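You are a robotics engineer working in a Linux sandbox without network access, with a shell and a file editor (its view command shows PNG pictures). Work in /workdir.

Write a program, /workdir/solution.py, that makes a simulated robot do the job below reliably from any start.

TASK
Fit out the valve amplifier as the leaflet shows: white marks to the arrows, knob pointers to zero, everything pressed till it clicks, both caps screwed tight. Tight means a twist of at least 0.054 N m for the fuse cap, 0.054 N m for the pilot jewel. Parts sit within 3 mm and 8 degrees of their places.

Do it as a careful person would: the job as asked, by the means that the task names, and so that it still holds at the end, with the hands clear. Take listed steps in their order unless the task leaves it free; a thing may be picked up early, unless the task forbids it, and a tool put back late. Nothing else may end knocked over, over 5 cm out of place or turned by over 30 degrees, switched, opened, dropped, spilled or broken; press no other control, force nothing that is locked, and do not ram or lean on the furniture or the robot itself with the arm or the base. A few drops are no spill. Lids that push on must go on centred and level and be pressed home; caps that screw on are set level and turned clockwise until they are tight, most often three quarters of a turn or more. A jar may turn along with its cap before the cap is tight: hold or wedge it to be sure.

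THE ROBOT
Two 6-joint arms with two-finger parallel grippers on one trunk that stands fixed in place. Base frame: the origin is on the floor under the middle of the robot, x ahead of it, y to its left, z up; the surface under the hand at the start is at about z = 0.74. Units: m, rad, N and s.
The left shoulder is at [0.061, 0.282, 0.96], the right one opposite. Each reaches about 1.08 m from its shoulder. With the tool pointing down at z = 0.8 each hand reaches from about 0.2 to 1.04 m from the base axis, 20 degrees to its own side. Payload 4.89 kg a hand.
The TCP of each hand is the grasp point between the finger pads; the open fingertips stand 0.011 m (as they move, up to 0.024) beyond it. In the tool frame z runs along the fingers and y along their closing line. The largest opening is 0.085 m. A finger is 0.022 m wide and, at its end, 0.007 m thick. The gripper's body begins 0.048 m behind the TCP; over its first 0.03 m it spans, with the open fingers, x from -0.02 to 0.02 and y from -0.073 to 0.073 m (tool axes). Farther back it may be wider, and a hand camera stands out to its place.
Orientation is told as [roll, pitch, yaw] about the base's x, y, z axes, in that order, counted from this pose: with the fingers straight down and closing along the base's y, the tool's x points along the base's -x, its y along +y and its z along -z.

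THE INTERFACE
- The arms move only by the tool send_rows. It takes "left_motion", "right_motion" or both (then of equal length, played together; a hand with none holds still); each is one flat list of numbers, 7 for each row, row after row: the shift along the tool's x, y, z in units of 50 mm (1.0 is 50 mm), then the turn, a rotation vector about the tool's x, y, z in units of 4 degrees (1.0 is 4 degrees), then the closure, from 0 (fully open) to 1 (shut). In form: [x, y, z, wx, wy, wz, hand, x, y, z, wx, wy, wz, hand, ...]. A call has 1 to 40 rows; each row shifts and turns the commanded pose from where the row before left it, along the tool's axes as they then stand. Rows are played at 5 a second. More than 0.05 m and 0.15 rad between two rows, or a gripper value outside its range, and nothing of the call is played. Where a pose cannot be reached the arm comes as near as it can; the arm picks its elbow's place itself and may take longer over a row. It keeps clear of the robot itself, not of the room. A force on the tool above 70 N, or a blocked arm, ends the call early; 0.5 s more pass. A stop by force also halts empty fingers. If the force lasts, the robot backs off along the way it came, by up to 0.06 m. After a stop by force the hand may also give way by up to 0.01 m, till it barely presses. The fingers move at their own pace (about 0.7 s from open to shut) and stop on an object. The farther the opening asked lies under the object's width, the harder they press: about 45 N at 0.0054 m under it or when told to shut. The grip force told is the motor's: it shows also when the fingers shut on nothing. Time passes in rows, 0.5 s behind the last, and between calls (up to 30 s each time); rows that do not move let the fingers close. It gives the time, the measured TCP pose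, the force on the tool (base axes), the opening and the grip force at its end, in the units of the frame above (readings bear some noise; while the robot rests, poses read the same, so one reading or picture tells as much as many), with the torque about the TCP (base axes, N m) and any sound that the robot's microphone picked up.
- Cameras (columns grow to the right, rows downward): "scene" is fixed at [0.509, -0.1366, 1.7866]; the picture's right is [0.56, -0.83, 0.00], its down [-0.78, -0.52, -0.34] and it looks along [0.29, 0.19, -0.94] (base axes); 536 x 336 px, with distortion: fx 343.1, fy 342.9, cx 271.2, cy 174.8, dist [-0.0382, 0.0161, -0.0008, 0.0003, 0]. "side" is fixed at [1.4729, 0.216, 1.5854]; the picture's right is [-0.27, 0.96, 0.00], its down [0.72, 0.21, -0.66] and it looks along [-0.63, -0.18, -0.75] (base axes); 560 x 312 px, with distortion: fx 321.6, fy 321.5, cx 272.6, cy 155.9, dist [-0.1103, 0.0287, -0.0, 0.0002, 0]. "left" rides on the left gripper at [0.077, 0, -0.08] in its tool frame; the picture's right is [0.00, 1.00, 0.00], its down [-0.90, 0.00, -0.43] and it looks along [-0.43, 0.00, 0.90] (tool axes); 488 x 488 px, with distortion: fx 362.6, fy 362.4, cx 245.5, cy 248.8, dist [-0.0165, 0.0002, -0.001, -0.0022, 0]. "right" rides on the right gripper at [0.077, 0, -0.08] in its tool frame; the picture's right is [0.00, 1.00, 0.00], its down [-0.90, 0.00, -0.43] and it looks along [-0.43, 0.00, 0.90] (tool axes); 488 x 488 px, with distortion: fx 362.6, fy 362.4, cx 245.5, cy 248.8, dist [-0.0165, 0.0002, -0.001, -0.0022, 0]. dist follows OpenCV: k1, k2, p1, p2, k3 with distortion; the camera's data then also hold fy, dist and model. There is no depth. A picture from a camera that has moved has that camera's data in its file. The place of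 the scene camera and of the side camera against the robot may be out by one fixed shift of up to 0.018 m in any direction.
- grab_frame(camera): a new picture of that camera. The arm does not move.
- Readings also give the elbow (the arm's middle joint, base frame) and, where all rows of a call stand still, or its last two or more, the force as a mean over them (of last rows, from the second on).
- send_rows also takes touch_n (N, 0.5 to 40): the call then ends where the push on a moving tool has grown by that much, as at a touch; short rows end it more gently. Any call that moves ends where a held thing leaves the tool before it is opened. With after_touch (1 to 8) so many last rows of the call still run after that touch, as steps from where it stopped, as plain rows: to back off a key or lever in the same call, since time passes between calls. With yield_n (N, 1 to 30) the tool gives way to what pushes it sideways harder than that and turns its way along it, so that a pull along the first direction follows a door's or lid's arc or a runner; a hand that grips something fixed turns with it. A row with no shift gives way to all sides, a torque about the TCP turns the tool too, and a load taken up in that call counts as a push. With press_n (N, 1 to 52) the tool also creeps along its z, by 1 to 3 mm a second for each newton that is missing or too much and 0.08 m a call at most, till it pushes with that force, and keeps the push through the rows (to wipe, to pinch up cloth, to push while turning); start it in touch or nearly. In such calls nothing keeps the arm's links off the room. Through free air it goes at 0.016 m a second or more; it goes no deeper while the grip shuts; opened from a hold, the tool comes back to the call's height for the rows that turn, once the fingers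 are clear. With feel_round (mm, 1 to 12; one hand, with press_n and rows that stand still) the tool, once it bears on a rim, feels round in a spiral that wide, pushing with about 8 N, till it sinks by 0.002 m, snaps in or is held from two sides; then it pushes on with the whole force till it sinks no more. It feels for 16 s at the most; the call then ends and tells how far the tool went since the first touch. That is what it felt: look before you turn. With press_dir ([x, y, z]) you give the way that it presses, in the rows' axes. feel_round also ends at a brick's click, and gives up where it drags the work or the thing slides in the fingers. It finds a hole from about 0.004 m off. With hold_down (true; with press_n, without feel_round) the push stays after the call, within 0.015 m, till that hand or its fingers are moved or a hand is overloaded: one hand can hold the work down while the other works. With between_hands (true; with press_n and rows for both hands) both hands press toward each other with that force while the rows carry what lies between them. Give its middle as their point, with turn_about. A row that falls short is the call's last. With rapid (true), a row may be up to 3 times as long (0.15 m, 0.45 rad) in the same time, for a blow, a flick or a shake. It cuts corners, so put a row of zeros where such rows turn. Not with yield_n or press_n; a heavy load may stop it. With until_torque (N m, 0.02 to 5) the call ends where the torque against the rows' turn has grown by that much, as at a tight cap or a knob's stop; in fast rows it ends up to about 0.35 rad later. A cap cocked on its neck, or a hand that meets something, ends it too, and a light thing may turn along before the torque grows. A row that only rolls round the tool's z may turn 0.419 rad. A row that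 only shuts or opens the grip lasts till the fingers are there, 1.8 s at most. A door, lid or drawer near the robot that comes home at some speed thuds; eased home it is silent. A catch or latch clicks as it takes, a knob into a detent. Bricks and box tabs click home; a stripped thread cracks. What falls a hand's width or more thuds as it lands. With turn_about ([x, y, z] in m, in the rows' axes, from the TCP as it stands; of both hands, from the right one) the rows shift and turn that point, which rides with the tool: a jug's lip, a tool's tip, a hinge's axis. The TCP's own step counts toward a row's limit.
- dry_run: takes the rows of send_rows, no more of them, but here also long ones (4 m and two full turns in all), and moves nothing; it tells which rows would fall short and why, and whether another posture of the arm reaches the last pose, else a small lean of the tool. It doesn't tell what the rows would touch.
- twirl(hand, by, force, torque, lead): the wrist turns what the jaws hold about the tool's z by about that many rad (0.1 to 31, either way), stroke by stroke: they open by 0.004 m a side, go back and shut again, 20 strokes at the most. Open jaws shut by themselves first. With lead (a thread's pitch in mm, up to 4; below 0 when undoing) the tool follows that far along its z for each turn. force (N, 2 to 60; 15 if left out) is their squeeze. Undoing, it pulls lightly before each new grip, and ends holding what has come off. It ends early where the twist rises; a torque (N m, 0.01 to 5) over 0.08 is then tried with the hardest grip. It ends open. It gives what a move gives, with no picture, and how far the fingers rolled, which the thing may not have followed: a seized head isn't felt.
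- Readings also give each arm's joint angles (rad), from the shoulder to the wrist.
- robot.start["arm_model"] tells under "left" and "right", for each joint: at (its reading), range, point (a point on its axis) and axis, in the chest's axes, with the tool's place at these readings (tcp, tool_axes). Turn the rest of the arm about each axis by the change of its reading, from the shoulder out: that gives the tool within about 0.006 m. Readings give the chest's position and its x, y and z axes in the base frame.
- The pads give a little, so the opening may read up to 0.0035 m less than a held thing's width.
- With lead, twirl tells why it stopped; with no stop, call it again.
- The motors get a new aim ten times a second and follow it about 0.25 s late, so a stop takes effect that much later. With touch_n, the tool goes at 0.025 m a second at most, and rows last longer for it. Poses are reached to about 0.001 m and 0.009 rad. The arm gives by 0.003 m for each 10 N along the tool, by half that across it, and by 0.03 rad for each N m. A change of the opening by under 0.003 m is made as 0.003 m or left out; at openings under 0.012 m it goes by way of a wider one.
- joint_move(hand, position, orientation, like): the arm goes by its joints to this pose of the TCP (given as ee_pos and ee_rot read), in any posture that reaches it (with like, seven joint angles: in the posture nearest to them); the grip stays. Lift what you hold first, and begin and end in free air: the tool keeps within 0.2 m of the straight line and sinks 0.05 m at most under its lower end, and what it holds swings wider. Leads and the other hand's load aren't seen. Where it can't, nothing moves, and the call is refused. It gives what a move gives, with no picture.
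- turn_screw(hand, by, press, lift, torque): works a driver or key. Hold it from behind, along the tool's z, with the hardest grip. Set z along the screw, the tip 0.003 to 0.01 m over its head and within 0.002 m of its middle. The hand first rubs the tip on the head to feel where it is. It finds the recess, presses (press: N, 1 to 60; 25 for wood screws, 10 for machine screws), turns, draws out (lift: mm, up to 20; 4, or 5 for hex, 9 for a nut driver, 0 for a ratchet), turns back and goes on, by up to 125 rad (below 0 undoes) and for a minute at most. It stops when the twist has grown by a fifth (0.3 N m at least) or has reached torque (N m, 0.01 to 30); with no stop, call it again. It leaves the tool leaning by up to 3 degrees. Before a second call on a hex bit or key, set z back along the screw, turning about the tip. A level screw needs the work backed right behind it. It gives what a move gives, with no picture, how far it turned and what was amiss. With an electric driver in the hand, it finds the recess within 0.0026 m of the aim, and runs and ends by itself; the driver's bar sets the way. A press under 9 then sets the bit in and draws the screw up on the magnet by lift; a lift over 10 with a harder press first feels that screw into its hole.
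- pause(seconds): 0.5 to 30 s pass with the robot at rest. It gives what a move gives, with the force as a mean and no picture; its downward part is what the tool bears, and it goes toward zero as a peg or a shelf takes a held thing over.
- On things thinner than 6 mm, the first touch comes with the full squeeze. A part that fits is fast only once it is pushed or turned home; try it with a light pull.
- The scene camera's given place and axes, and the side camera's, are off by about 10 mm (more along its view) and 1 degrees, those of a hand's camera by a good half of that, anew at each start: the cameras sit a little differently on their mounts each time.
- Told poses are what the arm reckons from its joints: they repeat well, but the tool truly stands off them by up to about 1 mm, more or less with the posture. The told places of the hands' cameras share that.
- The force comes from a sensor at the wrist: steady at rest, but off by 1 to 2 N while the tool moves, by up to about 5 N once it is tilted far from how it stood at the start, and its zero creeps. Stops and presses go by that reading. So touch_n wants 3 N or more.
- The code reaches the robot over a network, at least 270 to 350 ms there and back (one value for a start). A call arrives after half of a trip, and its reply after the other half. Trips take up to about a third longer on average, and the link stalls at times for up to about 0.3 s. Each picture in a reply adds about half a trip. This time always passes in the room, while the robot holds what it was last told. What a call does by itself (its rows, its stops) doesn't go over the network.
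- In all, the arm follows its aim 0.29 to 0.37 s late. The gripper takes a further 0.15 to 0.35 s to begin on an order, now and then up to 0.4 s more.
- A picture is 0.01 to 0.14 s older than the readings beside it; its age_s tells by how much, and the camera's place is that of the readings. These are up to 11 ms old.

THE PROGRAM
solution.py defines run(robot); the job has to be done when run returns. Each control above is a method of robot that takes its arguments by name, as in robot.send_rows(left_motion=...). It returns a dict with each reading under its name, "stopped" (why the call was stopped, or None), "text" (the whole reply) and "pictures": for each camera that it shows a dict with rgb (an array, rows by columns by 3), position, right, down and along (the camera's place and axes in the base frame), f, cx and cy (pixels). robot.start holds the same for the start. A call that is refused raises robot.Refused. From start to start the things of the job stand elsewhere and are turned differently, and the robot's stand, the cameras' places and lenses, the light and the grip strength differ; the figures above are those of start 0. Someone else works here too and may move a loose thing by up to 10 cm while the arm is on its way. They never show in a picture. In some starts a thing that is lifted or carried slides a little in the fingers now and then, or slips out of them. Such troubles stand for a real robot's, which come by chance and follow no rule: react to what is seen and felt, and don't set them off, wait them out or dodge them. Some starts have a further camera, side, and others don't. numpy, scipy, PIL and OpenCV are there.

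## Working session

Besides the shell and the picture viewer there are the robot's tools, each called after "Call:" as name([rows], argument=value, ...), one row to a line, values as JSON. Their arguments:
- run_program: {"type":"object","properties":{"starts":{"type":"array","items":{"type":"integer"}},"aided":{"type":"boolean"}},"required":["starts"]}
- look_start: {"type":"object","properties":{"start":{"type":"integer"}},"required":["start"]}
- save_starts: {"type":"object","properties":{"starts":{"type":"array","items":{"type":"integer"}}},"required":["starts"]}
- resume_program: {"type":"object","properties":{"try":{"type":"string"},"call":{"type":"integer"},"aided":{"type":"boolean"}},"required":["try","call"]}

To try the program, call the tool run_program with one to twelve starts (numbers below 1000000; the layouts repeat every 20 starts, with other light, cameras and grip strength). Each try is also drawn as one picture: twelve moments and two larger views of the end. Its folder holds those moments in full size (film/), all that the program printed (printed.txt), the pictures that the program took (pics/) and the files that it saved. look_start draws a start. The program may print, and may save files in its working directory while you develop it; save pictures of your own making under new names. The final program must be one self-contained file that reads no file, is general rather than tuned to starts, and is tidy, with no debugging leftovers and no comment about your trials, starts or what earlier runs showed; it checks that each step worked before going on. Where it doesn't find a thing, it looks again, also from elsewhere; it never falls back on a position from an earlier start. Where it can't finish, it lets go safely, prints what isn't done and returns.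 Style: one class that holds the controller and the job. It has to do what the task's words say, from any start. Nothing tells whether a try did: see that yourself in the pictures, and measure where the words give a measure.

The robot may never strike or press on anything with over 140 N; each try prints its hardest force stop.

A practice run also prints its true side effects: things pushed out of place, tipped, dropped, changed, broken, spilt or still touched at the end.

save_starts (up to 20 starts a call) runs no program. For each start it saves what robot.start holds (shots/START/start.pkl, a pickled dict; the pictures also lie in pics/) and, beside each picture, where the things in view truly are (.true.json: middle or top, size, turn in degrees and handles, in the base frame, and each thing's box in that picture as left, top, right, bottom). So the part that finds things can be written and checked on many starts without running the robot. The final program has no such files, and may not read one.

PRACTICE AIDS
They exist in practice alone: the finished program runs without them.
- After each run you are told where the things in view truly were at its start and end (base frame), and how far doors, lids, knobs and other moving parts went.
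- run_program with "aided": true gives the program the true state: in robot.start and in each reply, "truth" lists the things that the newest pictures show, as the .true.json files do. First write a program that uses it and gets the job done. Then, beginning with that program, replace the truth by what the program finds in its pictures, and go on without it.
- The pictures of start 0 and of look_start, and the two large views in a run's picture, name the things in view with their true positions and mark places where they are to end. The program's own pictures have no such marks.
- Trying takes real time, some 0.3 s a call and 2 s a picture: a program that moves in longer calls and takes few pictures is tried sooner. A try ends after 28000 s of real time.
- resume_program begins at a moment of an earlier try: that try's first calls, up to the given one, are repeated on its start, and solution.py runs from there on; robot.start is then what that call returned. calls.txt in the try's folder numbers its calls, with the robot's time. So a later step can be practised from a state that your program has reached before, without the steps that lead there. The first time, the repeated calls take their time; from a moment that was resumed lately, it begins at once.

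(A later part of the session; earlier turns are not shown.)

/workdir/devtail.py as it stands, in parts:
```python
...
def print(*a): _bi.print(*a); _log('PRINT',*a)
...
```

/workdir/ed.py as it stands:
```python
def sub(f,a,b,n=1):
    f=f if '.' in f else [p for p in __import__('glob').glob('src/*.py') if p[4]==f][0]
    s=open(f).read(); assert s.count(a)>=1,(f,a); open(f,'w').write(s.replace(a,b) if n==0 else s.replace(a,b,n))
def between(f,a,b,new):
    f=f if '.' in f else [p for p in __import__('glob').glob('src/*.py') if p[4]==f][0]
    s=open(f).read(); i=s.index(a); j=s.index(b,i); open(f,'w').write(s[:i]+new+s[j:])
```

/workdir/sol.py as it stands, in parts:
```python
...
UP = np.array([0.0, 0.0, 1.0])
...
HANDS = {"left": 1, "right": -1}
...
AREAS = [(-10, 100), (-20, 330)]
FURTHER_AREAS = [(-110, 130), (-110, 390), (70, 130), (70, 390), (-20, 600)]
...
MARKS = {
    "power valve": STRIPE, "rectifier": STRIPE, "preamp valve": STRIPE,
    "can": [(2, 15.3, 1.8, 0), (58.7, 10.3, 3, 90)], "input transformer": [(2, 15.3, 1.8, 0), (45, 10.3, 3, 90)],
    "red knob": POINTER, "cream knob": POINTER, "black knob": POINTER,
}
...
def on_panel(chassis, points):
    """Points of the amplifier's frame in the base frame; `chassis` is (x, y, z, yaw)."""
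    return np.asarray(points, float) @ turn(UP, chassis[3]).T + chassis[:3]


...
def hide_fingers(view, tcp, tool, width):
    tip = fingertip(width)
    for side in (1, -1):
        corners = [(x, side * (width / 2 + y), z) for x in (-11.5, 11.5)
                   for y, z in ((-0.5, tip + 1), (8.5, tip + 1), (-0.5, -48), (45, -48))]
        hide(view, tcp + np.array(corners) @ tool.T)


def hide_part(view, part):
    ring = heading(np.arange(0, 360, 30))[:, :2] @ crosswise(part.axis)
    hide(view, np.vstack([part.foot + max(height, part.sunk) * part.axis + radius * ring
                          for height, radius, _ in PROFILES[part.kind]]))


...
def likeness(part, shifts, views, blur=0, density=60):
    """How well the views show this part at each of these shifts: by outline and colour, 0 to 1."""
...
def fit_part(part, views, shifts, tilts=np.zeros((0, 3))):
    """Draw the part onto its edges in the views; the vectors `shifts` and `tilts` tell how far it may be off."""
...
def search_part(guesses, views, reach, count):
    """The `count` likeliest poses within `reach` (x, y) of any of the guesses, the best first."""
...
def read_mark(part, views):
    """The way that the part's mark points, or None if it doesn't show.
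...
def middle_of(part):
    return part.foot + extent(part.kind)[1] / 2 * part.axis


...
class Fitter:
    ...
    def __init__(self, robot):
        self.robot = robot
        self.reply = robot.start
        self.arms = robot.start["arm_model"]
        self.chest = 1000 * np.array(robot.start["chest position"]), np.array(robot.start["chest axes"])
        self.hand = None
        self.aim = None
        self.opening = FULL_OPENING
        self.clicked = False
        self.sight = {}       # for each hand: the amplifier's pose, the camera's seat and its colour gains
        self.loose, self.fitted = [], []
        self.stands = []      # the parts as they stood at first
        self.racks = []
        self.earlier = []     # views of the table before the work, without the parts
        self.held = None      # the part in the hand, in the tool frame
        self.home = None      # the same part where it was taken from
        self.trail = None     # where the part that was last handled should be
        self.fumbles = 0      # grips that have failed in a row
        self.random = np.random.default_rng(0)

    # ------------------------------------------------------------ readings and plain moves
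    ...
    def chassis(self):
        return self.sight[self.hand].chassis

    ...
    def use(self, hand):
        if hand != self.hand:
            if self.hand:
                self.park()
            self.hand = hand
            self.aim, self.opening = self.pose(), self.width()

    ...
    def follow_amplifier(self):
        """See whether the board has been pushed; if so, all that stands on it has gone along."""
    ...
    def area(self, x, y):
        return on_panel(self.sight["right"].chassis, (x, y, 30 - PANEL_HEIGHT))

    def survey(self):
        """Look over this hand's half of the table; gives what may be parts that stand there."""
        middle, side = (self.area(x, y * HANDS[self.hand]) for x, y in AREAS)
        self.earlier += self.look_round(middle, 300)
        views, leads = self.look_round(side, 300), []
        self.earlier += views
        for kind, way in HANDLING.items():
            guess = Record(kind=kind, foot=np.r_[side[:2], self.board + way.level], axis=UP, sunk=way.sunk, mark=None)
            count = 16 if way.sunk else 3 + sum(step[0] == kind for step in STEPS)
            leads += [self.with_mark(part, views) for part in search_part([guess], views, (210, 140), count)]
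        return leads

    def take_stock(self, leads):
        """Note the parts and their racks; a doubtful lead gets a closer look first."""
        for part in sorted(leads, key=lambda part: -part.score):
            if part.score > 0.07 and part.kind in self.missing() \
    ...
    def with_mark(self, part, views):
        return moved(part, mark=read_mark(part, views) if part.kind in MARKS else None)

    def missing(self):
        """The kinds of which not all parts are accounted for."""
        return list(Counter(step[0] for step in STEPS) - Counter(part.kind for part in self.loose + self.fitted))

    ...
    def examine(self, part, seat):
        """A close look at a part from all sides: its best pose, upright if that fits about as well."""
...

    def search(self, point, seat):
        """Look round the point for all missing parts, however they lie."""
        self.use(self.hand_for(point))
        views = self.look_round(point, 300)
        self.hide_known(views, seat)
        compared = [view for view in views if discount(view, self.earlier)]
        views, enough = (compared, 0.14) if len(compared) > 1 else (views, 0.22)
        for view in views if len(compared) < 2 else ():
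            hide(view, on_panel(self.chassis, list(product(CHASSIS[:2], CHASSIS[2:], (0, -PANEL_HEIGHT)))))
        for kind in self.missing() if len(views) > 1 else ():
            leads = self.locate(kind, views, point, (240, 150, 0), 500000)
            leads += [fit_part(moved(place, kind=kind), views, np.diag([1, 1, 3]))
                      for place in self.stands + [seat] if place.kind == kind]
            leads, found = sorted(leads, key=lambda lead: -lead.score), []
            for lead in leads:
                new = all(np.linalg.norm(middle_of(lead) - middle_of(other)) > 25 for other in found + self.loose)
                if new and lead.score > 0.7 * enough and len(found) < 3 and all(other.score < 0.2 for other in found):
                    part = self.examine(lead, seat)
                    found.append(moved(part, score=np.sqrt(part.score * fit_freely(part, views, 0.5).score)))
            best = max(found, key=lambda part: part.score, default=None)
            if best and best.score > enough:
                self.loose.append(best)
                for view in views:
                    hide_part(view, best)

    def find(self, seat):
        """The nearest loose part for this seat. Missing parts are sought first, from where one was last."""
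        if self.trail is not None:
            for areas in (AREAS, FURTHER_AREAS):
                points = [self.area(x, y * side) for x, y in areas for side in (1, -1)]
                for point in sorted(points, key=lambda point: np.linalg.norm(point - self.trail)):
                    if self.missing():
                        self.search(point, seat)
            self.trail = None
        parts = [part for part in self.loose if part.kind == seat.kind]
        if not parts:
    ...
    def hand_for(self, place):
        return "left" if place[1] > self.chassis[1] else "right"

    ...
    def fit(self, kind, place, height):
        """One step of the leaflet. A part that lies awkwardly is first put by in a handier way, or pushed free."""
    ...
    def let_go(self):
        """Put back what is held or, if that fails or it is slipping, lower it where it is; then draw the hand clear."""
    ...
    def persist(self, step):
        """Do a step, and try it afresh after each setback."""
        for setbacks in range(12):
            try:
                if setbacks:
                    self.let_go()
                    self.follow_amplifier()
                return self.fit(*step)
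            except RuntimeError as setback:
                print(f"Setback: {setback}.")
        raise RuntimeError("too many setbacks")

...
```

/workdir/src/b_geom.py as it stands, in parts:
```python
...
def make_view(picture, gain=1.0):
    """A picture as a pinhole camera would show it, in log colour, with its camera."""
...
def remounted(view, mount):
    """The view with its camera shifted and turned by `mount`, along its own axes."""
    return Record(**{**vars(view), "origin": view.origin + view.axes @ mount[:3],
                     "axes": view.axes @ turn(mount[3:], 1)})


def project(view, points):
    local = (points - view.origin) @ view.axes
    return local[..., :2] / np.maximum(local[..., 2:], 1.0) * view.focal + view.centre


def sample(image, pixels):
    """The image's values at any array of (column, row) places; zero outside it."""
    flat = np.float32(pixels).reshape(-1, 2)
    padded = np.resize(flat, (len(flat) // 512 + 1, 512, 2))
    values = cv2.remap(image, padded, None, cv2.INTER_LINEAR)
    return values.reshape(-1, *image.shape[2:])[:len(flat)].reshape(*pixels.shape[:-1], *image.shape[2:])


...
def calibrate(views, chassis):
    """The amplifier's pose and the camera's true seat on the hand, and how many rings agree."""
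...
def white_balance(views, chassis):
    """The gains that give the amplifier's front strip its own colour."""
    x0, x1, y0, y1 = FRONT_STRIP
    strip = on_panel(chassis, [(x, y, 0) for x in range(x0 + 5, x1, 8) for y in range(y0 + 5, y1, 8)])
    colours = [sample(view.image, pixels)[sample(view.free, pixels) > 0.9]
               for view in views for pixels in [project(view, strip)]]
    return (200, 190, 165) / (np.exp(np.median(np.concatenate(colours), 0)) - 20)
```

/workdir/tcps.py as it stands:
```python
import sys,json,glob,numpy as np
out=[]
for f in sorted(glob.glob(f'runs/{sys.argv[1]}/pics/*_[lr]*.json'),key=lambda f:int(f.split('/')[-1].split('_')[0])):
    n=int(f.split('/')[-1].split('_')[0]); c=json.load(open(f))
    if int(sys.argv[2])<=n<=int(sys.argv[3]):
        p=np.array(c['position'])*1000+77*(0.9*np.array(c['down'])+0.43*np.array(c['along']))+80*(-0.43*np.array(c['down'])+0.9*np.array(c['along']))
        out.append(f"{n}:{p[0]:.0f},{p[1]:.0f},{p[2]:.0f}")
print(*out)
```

View /workdir/v/a.png

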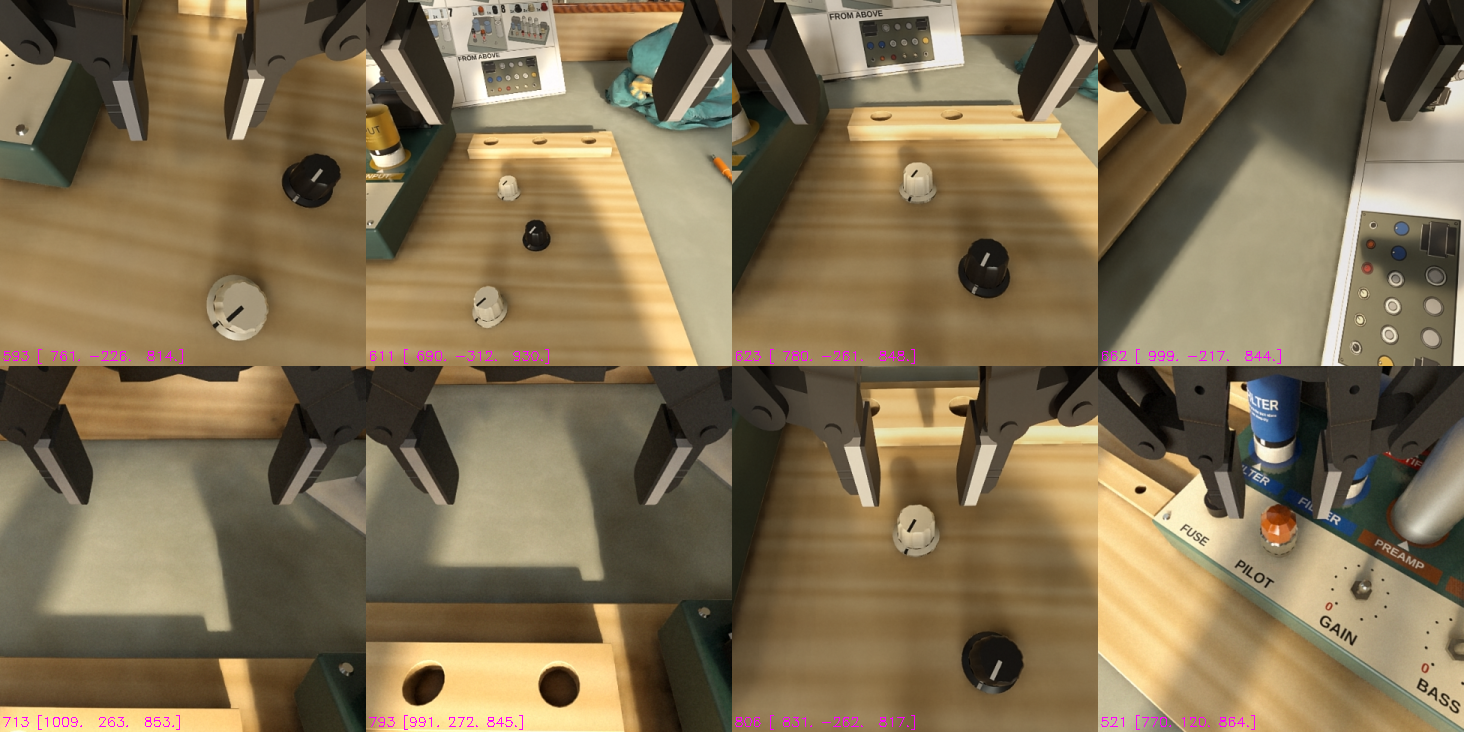

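```bash
cd /workdir && cat > r822.py <<'E'
from dv import *
import json,glob,os
RUN=os.environ.get('RUN','048_start822')
FS={int(f.split('/')[-1].split('_')[0]):f for f in glob.glob(f'runs/{RUN}/pics/*_[lr]*.json')}
NS=sorted(n for n in FS if n)
def raw(n):
    c=json.load(open(FS[n])); c['rgb']=cv2.imread(FS[n][:-4]+'png')[...,::-1]; return c
def hand(n): return 'left' if 'left' in FS[n] else 'right'
def tcp(c):
    d,a,r=(np.array(c[k]) for k in('down','along','right')); x=-0.9026*d-0.4305*a; z=-0.4305*d+0.9026*a
    return np.array(c['position'])*1000-77*x+80*z,np.column_stack([x,r,z])
S={}
for h in HANDS:
    ns=[n for n in NS if hand(n)==h][:6]; V=[make_view(raw(n)) for n in ns]
    ch,mount,ag=calibrate(V,np.array([837,20,797.5,0.])); S[h]=Record(chassis=ch,mount=mount,gain=white_balance([remounted(v,mount) for v in V],ch))
def load(n,w=85):
    c=raw(n); s=S[hand(n)]; v=remounted(make_view(c,s.gain),s.mount); hide_fingers(v,*tcp(c),w); v.n=n; return v
def rng(a,b): return [load(n) for n in NS if a<=n<=b]
def P(kind,x,y,z=748.5): return Record(kind=kind,foot=np.array([x,y,z],float),axis=UP,sunk=0,mark=None)
E
cat > t822.py <<'E'
from r822 import *
print({h:s.gain for h,s in S.items()})
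for name,p in(('still',P('cream knob',690,-261)),('black',P('black knob',760,-296)),('moved',P('cream knob',831,-262))):
  for a,b in((22,35),(36,54),(598,609),(611,621),(623,635),(638,650),(2356,2366),(2368,2381)):
    V=rng(a,b); facing=[v for v in V if sample(v.free,project(v,middle_of(p)[None]))[0]>0.5]
    if facing:
        f=fit_part(p,facing,np.eye(3)); print(name,a,len(facing),round(f.score,3),[round(float(likeness(f,np.zeros((1,3)),[v])[0]),2) for v in facing],[project(v,middle_of(p)[None])[0].round().tolist() for v in facing] if f.score<0.12 else '')
E
OMP_NUM_THREADS=1 python t822.py; sed -n '/^def make_view/,/^def remounted/p;/^def white_balance/,/^$/p' src/b_geom.py
```

```text
{'left': array([0.97, 1.02, 1.12]), 'right': array([1.05, 1.1 , 1.2 ])}
still 22 1 0.223 [0.22] 
still 36 7 0.24 [0.22, 0.43, 0.18, 0.14, 0.31, 0.3, 0.08] 
still 611 6 0.233 [0.44, 0.16, 0.12, 0.27, 0.33, 0.09] 
still 638 2 0.273 [0.26, 0.27] 
still 2356 6 0.394 [0.48, 0.52, 0.17, 0.45, 0.37, 0.3] 
still 2368 6 0.419 [0.52, 0.39, 0.18, 0.58, 0.41, 0.34] 
black 22 1 0.427 [0.43] 
black 36 7 0.451 [0.41, 0.59, 0.35, 0.3, 0.48, 0.45, 0.43] 
black 598 1 0.465 [0.46] 
black 611 6 0.443 [0.57, 0.4, 0.3, 0.47, 0.41, 0.38] 
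black 623 6 0.457 [0.54, 0.53, 0.38, 0.48, 0.36, 0.37] 
black 638 2 0.438 [0.4, 0.44] 
black 2356 5 0.494 [0.53, 0.54, 0.41, 0.43, 0.45] 
black 2368 6 0.548 [0.56, 0.53, 0.42, 0.54, 0.54, 0.53] 
moved 22 5 0.011 [0.0, 0.01, 0.02, 0.01, 0.03] [[31.0, 231.0], [106.0, 32.0], [366.0, 29.0], [38.0, 240.0], [161.0, 371.0]]
moved 36 7 0.006 [0.05, 0.0, 0.0, 0.01, 0.0, 0.0, 0.01] [[324.0, 370.0], [297.0, 236.0], [255.0, 285.0], [203.0, 274.0], [298.0, 249.0], [283.0, 197.0], [223.0, 184.0]]
moved 598 1 0.374 [0.37] 
moved 611 6 0.391 [0.47, 0.34, 0.17, 0.47, 0.53, 0.28] 
moved 623 6 0.444 [0.5, 0.46, 0.21, 0.57, 0.51, 0.3] 
moved 638 6 0.42 [0.45, 0.48, 0.28, 0.45, 0.38, 0.35] 
moved 2356 4 0.002 [0.0, 0.0, 0.0, 0.0] [[102.0, 294.0], [27.0, 144.0], [254.0, 390.0], [411.0, 310.0]]
moved 2368 2 0.004 [0.0, 0.0] [[242.0, 349.0], [244.0, 422.0]]
def make_view(picture, gain=1.0):
    """A picture as a pinhole camera would show it, in log colour, with its camera."""
    lens = np.array([[picture["f"], 0, picture["cx"]],
                     [0, picture.get("fy", picture["f"]), picture["cy"]], [0, 0, 1]])
    distortion = np.asarray(picture.get("dist", np.zeros(5)), float)
    rgb = np.float32(picture["rgb"] * gain)
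    maps = cv2.initUndistortRectifyMap(lens, distortion, None, lens, rgb.shape[1::-1], cv2.CV_32FC1)
    image = np.log(cv2.remap(rgb, *maps, cv2.INTER_CUBIC, borderMode=cv2.BORDER_REPLICATE).clip(0) + 20)
    free = cv2.remap(np.ones(rgb.shape[:2], np.float32), *maps, cv2.INTER_LINEAR)
    free = cv2.erode(np.floor(free + 0.01), None, iterations=2, borderValue=0)
    axes = Rotation.from_matrix(np.column_stack([picture[k] for k in ("right", "down", "along")]))
    return Record(origin=1000 * np.asarray(picture["position"], float), axes=axes.as_matrix(),
                  focal=np.diag(lens)[:2], centre=lens[:2, 2], image=image, free=free, stale=None, maps={})


def remounted(view, mount):
def white_balance(views, chassis):
    """The gains that give the amplifier's front strip its own colour."""
    x0, x1, y0, y1 = FRONT_STRIP
    strip = on_panel(chassis, [(x, y, 0) for x in range(x0 + 5, x1, 8) for y in range(y0 + 5, y1, 8)])
    colours = [sample(view.image, pixels)[sample(view.free, pixels) > 0.9]
               for view in views for pixels in [project(view, strip)]]
    return (200, 190, 165) / (np.exp(np.median(np.concatenate(colours), 0)) - 20)
```

```bash
cd /workdir && python tcps.py 048_start822 0 175; cat > t822b.py <<'E'
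from r822 import *
import sys
R=[n for n in NS if hand(n)=='right']; L=[n for n in NS if hand(n)=='left']
for h,ns,sg in(('right',R[12:18],-1),('left',L[12:18],1)):
    V=[load(n) for n in ns]; side=on_panel(S['right'].chassis,(-20,330*sg,-19)); print(h,ns)
    g=P('cream knob',side[0],side[1],S[h].chassis[2]-49)
    for p in search_part([g],V,(210,140),5): print('  ',p.foot,round(p.score,3))
E
OMP_NUM_THREADS=1 python t822b.py
```

```text
0:531,180,1082 0:619,-345,1034 4:769,-13,1029 7:817,-15,920 9:816,-105,921 12:816,-14,920 14:796,65,910 17:741,-15,899 22:700,-82,931 24:802,-127,971 28:855,-127,971 31:776,-82,970 33:802,-36,970 36:804,-37,970 40:690,-311,931 42:791,-356,970 45:844,-356,970 47:766,-311,971 51:792,-266,970 53:844,-265,970 60:770,27,1028 63:815,51,918 65:815,141,918 68:815,50,918 70:796,-30,908 72:741,51,896 75:701,120,929 78:802,75,968 82:854,75,969 85:777,119,969 88:802,163,968 90:853,164,968 93:691,349,928 98:792,305,969 101:844,304,968 103:766,349,969 105:792,394,969 108:843,394,968 112:656,301,836 114:690,302,844 116:690,302,844 119:691,301,844 121:690,301,844 123:690,301,844 127:725,336,838 129:759,336,845 131:759,337,845 133:759,336,845 136:759,336,845 138:759,335,845 144:927,266,884 148:927,266,840 157:917,-49,916 167:918,-49,930 173:926,335,884
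right [40, 42, 45, 47, 51, 53]
   [1024.1  -239.03  746.12] 0.345
   [ 760.55 -225.36  748.47] 0.307
   [ 690.35 -260.99  748.7 ] 0.24
   [1024.74 -306.8   748.4 ] 0.178
   [ 627.03 -404.14  749.83] 0.088
left [93, 98, 101, 103, 105, 108]
   [1025.03  320.57  746.2 ] 0.142
   [1021.29  246.02  747.98] 0.085
   [944.87 476.96 749.03] 0.076
   [991.17 478.34 748.89] 0.071
   [976.65 471.16 748.52] 0.065
```

```bash
cd /workdir && cat >> r822.py <<'E'
def fitter(h):
    F=object.__new__(Fitter); vars(F).update(hand=h,sight=S,loose=[],fitted=[],stands=[],racks=[],earlier=[],held=None,random=np.random.default_rng(0),blanks=[]); return F
def groups(a,b):
    out=[];last=None
    for n in NS:
        if a<=n<=b:
            c=raw(n); p=np.array(c['position'])*1000; al=np.array(c['along']); al=al/np.linalg.norm(al)
            d=(p[2]-758)/-al[2]; q=p+d*al
            if last is None or np.linalg.norm(q-last)>22 or abs(d-ld)>90: out.append([q,d,[]])
            out[-1][2].append(n); last,ld=q,d
    return out
E
cat > t822c.py <<'E'
from r822 import *
for h,ns,p in (('right',[40,42,45,47,51,53],P('cream knob',1024.1,-239,746.1)),('right',[40,42,45,47,51,53],P('cream knob',1024.7,-306.8,748.4)),('right',[40,42,45,47,51,53],P('cream knob',690.35,-261,748.7)),('left',[93,98,101,103,105,108],P('cream knob',1025,320.6,746.2))):
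    V=[load(n) for n in ns]; print(p.foot,read_mark(p,V),[round(float(likeness(p,np.zeros((1,3)),[v])[0]),2) for v in V])
for q,d,ns in groups(623,935)+groups(2368,2381):
    if d<280 and len(ns)>1:
        F=fitter(hand(ns[0])); V=[load(n) for n in ns]; F.look_round=lambda *a:V
        seat=P('cream knob',769,0,799); e=F.examine(P('cream knob',q[0],q[1],748),seat)
        print(ns[0],len(ns),round(d),middle_of(e).round(),e.axis,round(e.score,3),e.mark is not None,[round(float(likeness(e,np.zeros((1,3)),[v])[0]),2) for v in V],flush=True)
E
OMP_NUM_THREADS=1 python t822c.py
```

```text
[1024.1 -239.   746.1] None [0.34, 0.24, 0.19, 0.4, 0.3, 0.29]
[1024.7 -306.8  748.4] None [0.06, 0.0, 0.2, 0.19, 0.27, 0.21]
[ 690.35 -261.    748.7 ] [-0.73  0.68  0.  ] [0.44, 0.18, 0.14, 0.31, 0.29, 0.09]
[1025.   320.6  746.2] None [0.07, 0.32, 0.26, 0.02, 0.0, 0.11]
623 6 204 [ 831. -261.  761.] [0. 0. 1.] 0.45 True [0.49, 0.47, 0.22, 0.57, 0.52, 0.31]
651 4 233 [1023. -214.  757.] [-0.44 -0.06  0.9 ] 0.126 False [0.08, 0.08, 0.05, 0.05]
659 5 277 [1025. -206.  752.] [-0.4  -0.    0.92] 0.126 False [0.09, 0.09, 0.06, 0.06, 0.06]
674 5 184 [1023. -221.  759.] [-0.4   0.03  0.92] 0.112 False [0.04, 0.08, 0.09, 0.04, 0.08]
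713 12 213 [1042.  243.  749.] [-0.62  0.15  0.77] 0.072 False [0.05, 0.04, 0.06, 0.07, 0.06, 0.05, 0.05, 0.07, 0.05, 0.06, 0.06, 0.06]
757 6 201 [1027.  364.  754.] [-0.16  0.04  0.99] 0.129 False [0.07, 0.08, 0.08, 0.09, 0.08, 0.08]
770 6 189 [1027.  357.  754.] [-0.17 -0.26  0.95] 0.134 False [0.07, 0.09, 0.08, 0.1, 0.08, 0.07]
787 6 269 [1017.  239.  743.] [-0.93 -0.26  0.28] 0.182 False [0.25, 0.15, 0.11, 0.2, 0.1, 0.14]
806 2 154 [ 832. -261.  760.] [0. 0. 1.] 0.53 True [0.54, 0.48]
817 2 203 [782.  -3. 809.] [-0.67  0.14  0.73] 0.131 True [0.14, 0.1]
865 6 274 [1016.  239.  745.] [-0.96 -0.25  0.15] 0.185 False [0.25, 0.11, 0.11, 0.2, 0.13, 0.12]
897 6 198 [1028.  365.  753.] [0. 0. 1.] 0.099 False [0.07, 0.07, 0.05, 0.08, 0.07, 0.09]
911 10 231 [1017.  239.  743.] [-0.95 -0.26  0.18] 0.189 False [0.17, 0.17, 0.15, 0.2, 0.09, 0.12, 0.21, 0.17, 0.16, 0.19]
2368 6 204 [ 690. -261.  761.] [0. 0. 1.] 0.422 True [0.5, 0.38, 0.19, 0.59, 0.43, 0.35]
```

```bash
cd /workdir && python - <<'E'
from ed import *
sub('e','''            leads += [self.with_mark(part, views) for part in search_part([guess], views, (210, 140), count)]
        return leads
''','''            leads += [self.with_mark(part, views) for part in search_part([guess], views, (210, 140), count)]
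        for lead in leads:
            if lead.kind in MARKS and lead.mark is None:   # it may be no more than a patch of light
                lead.score /= 2
        return leads
''')
sub('e','''    def search(self, point, seat):
        """Look round the point for all missing parts, however they lie."""
        self.use(self.hand_for(point))
''','''    def search(self, point, seat, sure):
        """Look round the point for all missing parts, however they lie; gives finds that score under `sure`."""
        self.use(self.hand_for(point))
        doubtful = []
''')
sub('e','''                new = all(np.linalg.norm(middle_of(lead) - middle_of(other)) > 25 for other in found + self.loose)
                if new and lead.score > 0.7 * enough and len(found) < 3 and all(other.score < 0.2 for other in found):
''','''                if lead.score > 0.7 * enough and apart(lead, found + self.loose) \\
                        and len(found) < 3 and all(other.score < 0.2 for other in found):
''')
sub('e','''                self.loose.append(best)
                for view in views:
                    hide_part(view, best)

    def find(self, seat):
        """The nearest loose part for this seat. Missing parts are sought first, from where one was last."""
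        if self.trail is not None:
            for areas in (AREAS, FURTHER_AREAS):
                points = [self.area(x, y * side) for x, y in areas for side in (1, -1)]
                for point in sorted(points, key=lambda point: np.linalg.norm(point - self.trail)):
                    if self.missing():
                        self.search(point, seat)
            self.trail = None
''','''                (self.loose if best.score > sure else doubtful).append(best)
                for view in views:
                    hide_part(view, best)
        return doubtful

    def find(self, seat):
        """The nearest loose part for this seat. Missing parts are sought first, from where one was last.

        After repeated setbacks, a doubtful find counts only if there is no better one anywhere.
        """
        if self.trail is not None:
            doubtful = []
            for areas in (AREAS, FURTHER_AREAS):
                points = [self.area(x, y * side) for x, y in areas for side in (1, -1)]
                for point in sorted(points, key=lambda point: np.linalg.norm(point - self.trail)):
                    if self.missing():
                        doubtful += self.search(point, seat, 0.25 if self.setbacks > 1 else 0)
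            for part in sorted(doubtful, key=lambda part: -part.score):
                if part.kind in self.missing() and apart(part, self.loose):
                    self.loose.append(part)
            self.trail = None
''')
sub('e','''        for setbacks in range(12):
            try:
                if setbacks:
                    self.let_go()
                    self.follow_amplifier()
                return self.fit(*step)
            except RuntimeError as setback:
                print(f"Setback: {setback}.")
''','''        self.setbacks = 0
        while self.setbacks < 12:
            try:
                if self.setbacks:
                    self.let_go()
                    self.follow_amplifier()
                return self.fit(*step)
            except RuntimeError as setback:
                self.setbacks += 1
                print(f"Setback: {setback}.")
''')
sub('e','''        self.fumbles = 0      # grips that have failed in a row
''','''        self.fumbles = 0      # grips that have failed in a row
        self.setbacks = 0     # in the step at hand
''')
E
grep -n -A4 "^def middle_of" src/*.py; nproc
```

```text
src/d_arm.py:57:def middle_of(part):
src/d_arm.py-58-    return part.foot + extent(part.kind)[1] / 2 * part.axis
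src/d_arm.py-59-
src/d_arm.py-60-
src/d_arm.py-61-def random_grips(part, count, random):
2
```

```bash
cd /workdir && sed -n 40,75p src/d_arm.py && diff <(cat final_v5.py) <(cat sol.py) | head -20; cat build.sh; wc -l src/*.py
```

```text
    low, high, radius = extent(part.kind)
    heights = np.linspace(radius / 2, high - radius / 2, int(high / radius) + 1)
    return np.array([(*(part.foot + height * part.axis), radius) for height in heights]
                    + [(*(part.foot + (low + 3) * part.axis), 3)])


def outside(first, second):
    """The signed distance to a solid, from the signed distances to it in two directions at right angles."""
    return np.hypot(first.clip(0), second.clip(0)) + np.maximum(first, second).clip(None, 0)


def carried(part, rotation, shift):
    """The part after a rigid move."""
    return moved(part, foot=rotation @ part.foot + shift, axis=rotation @ part.axis,
                 mark=None if part.mark is None else rotation @ part.mark)


def middle_of(part):
    return part.foot + extent(part.kind)[1] / 2 * part.axis


def random_grips(part, count, random):
    """Ways to close the fingers across a part, however it lies, each with a cost for how poorly it holds."""
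    levels, widths, _ = zip(*PROFILES[part.kind])
    heights = np.arange(levels[0] + 0.5, levels[-1])
    radii = np.interp(heights, levels, widths)
    lean = random.uniform(0, 62, (count, 1))
    askew = random.uniform(-90, 90, count) * random.choice((1, 0.1 + 0.9 * abs(part.axis[2])), count)
    towards = heading(bearing(part.axis) + random.choice((0, 180), count) + askew)
    z = np.sin(np.radians(lean)) * towards - np.cos(np.radians(lean)) * UP
    y = unit(np.cross(part.axis, z)) * random.choice((1, -1), (count, 1))
    x = np.cross(y, z)
    low, high = (levels[0], -10, 0.5, 4), (levels[-1], 10, min(radii.max() + 4, 14), 12)
    height, aside, depth, slack = random.uniform(low, high, (count, 4)).T[..., None]
    beside = abs(aside + (heights - height) * (x @ part.axis)[:, None])
    within = depth - (heights - height) * (z @ part.axis)[:, None]
#!/bin/bash
cd /workdir; cat src/[a-z]_*.py > sol.py
case "$1" in
 dev) cat sol.py devtail.py $2 > solution.py;;
 final) cp sol.py solution.py;;
esac
  125 src/a_head.py
  182 src/b_geom.py
  291 src/c_parts.py
  111 src/d_arm.py
  844 src/e_main.py
 1553 total
```

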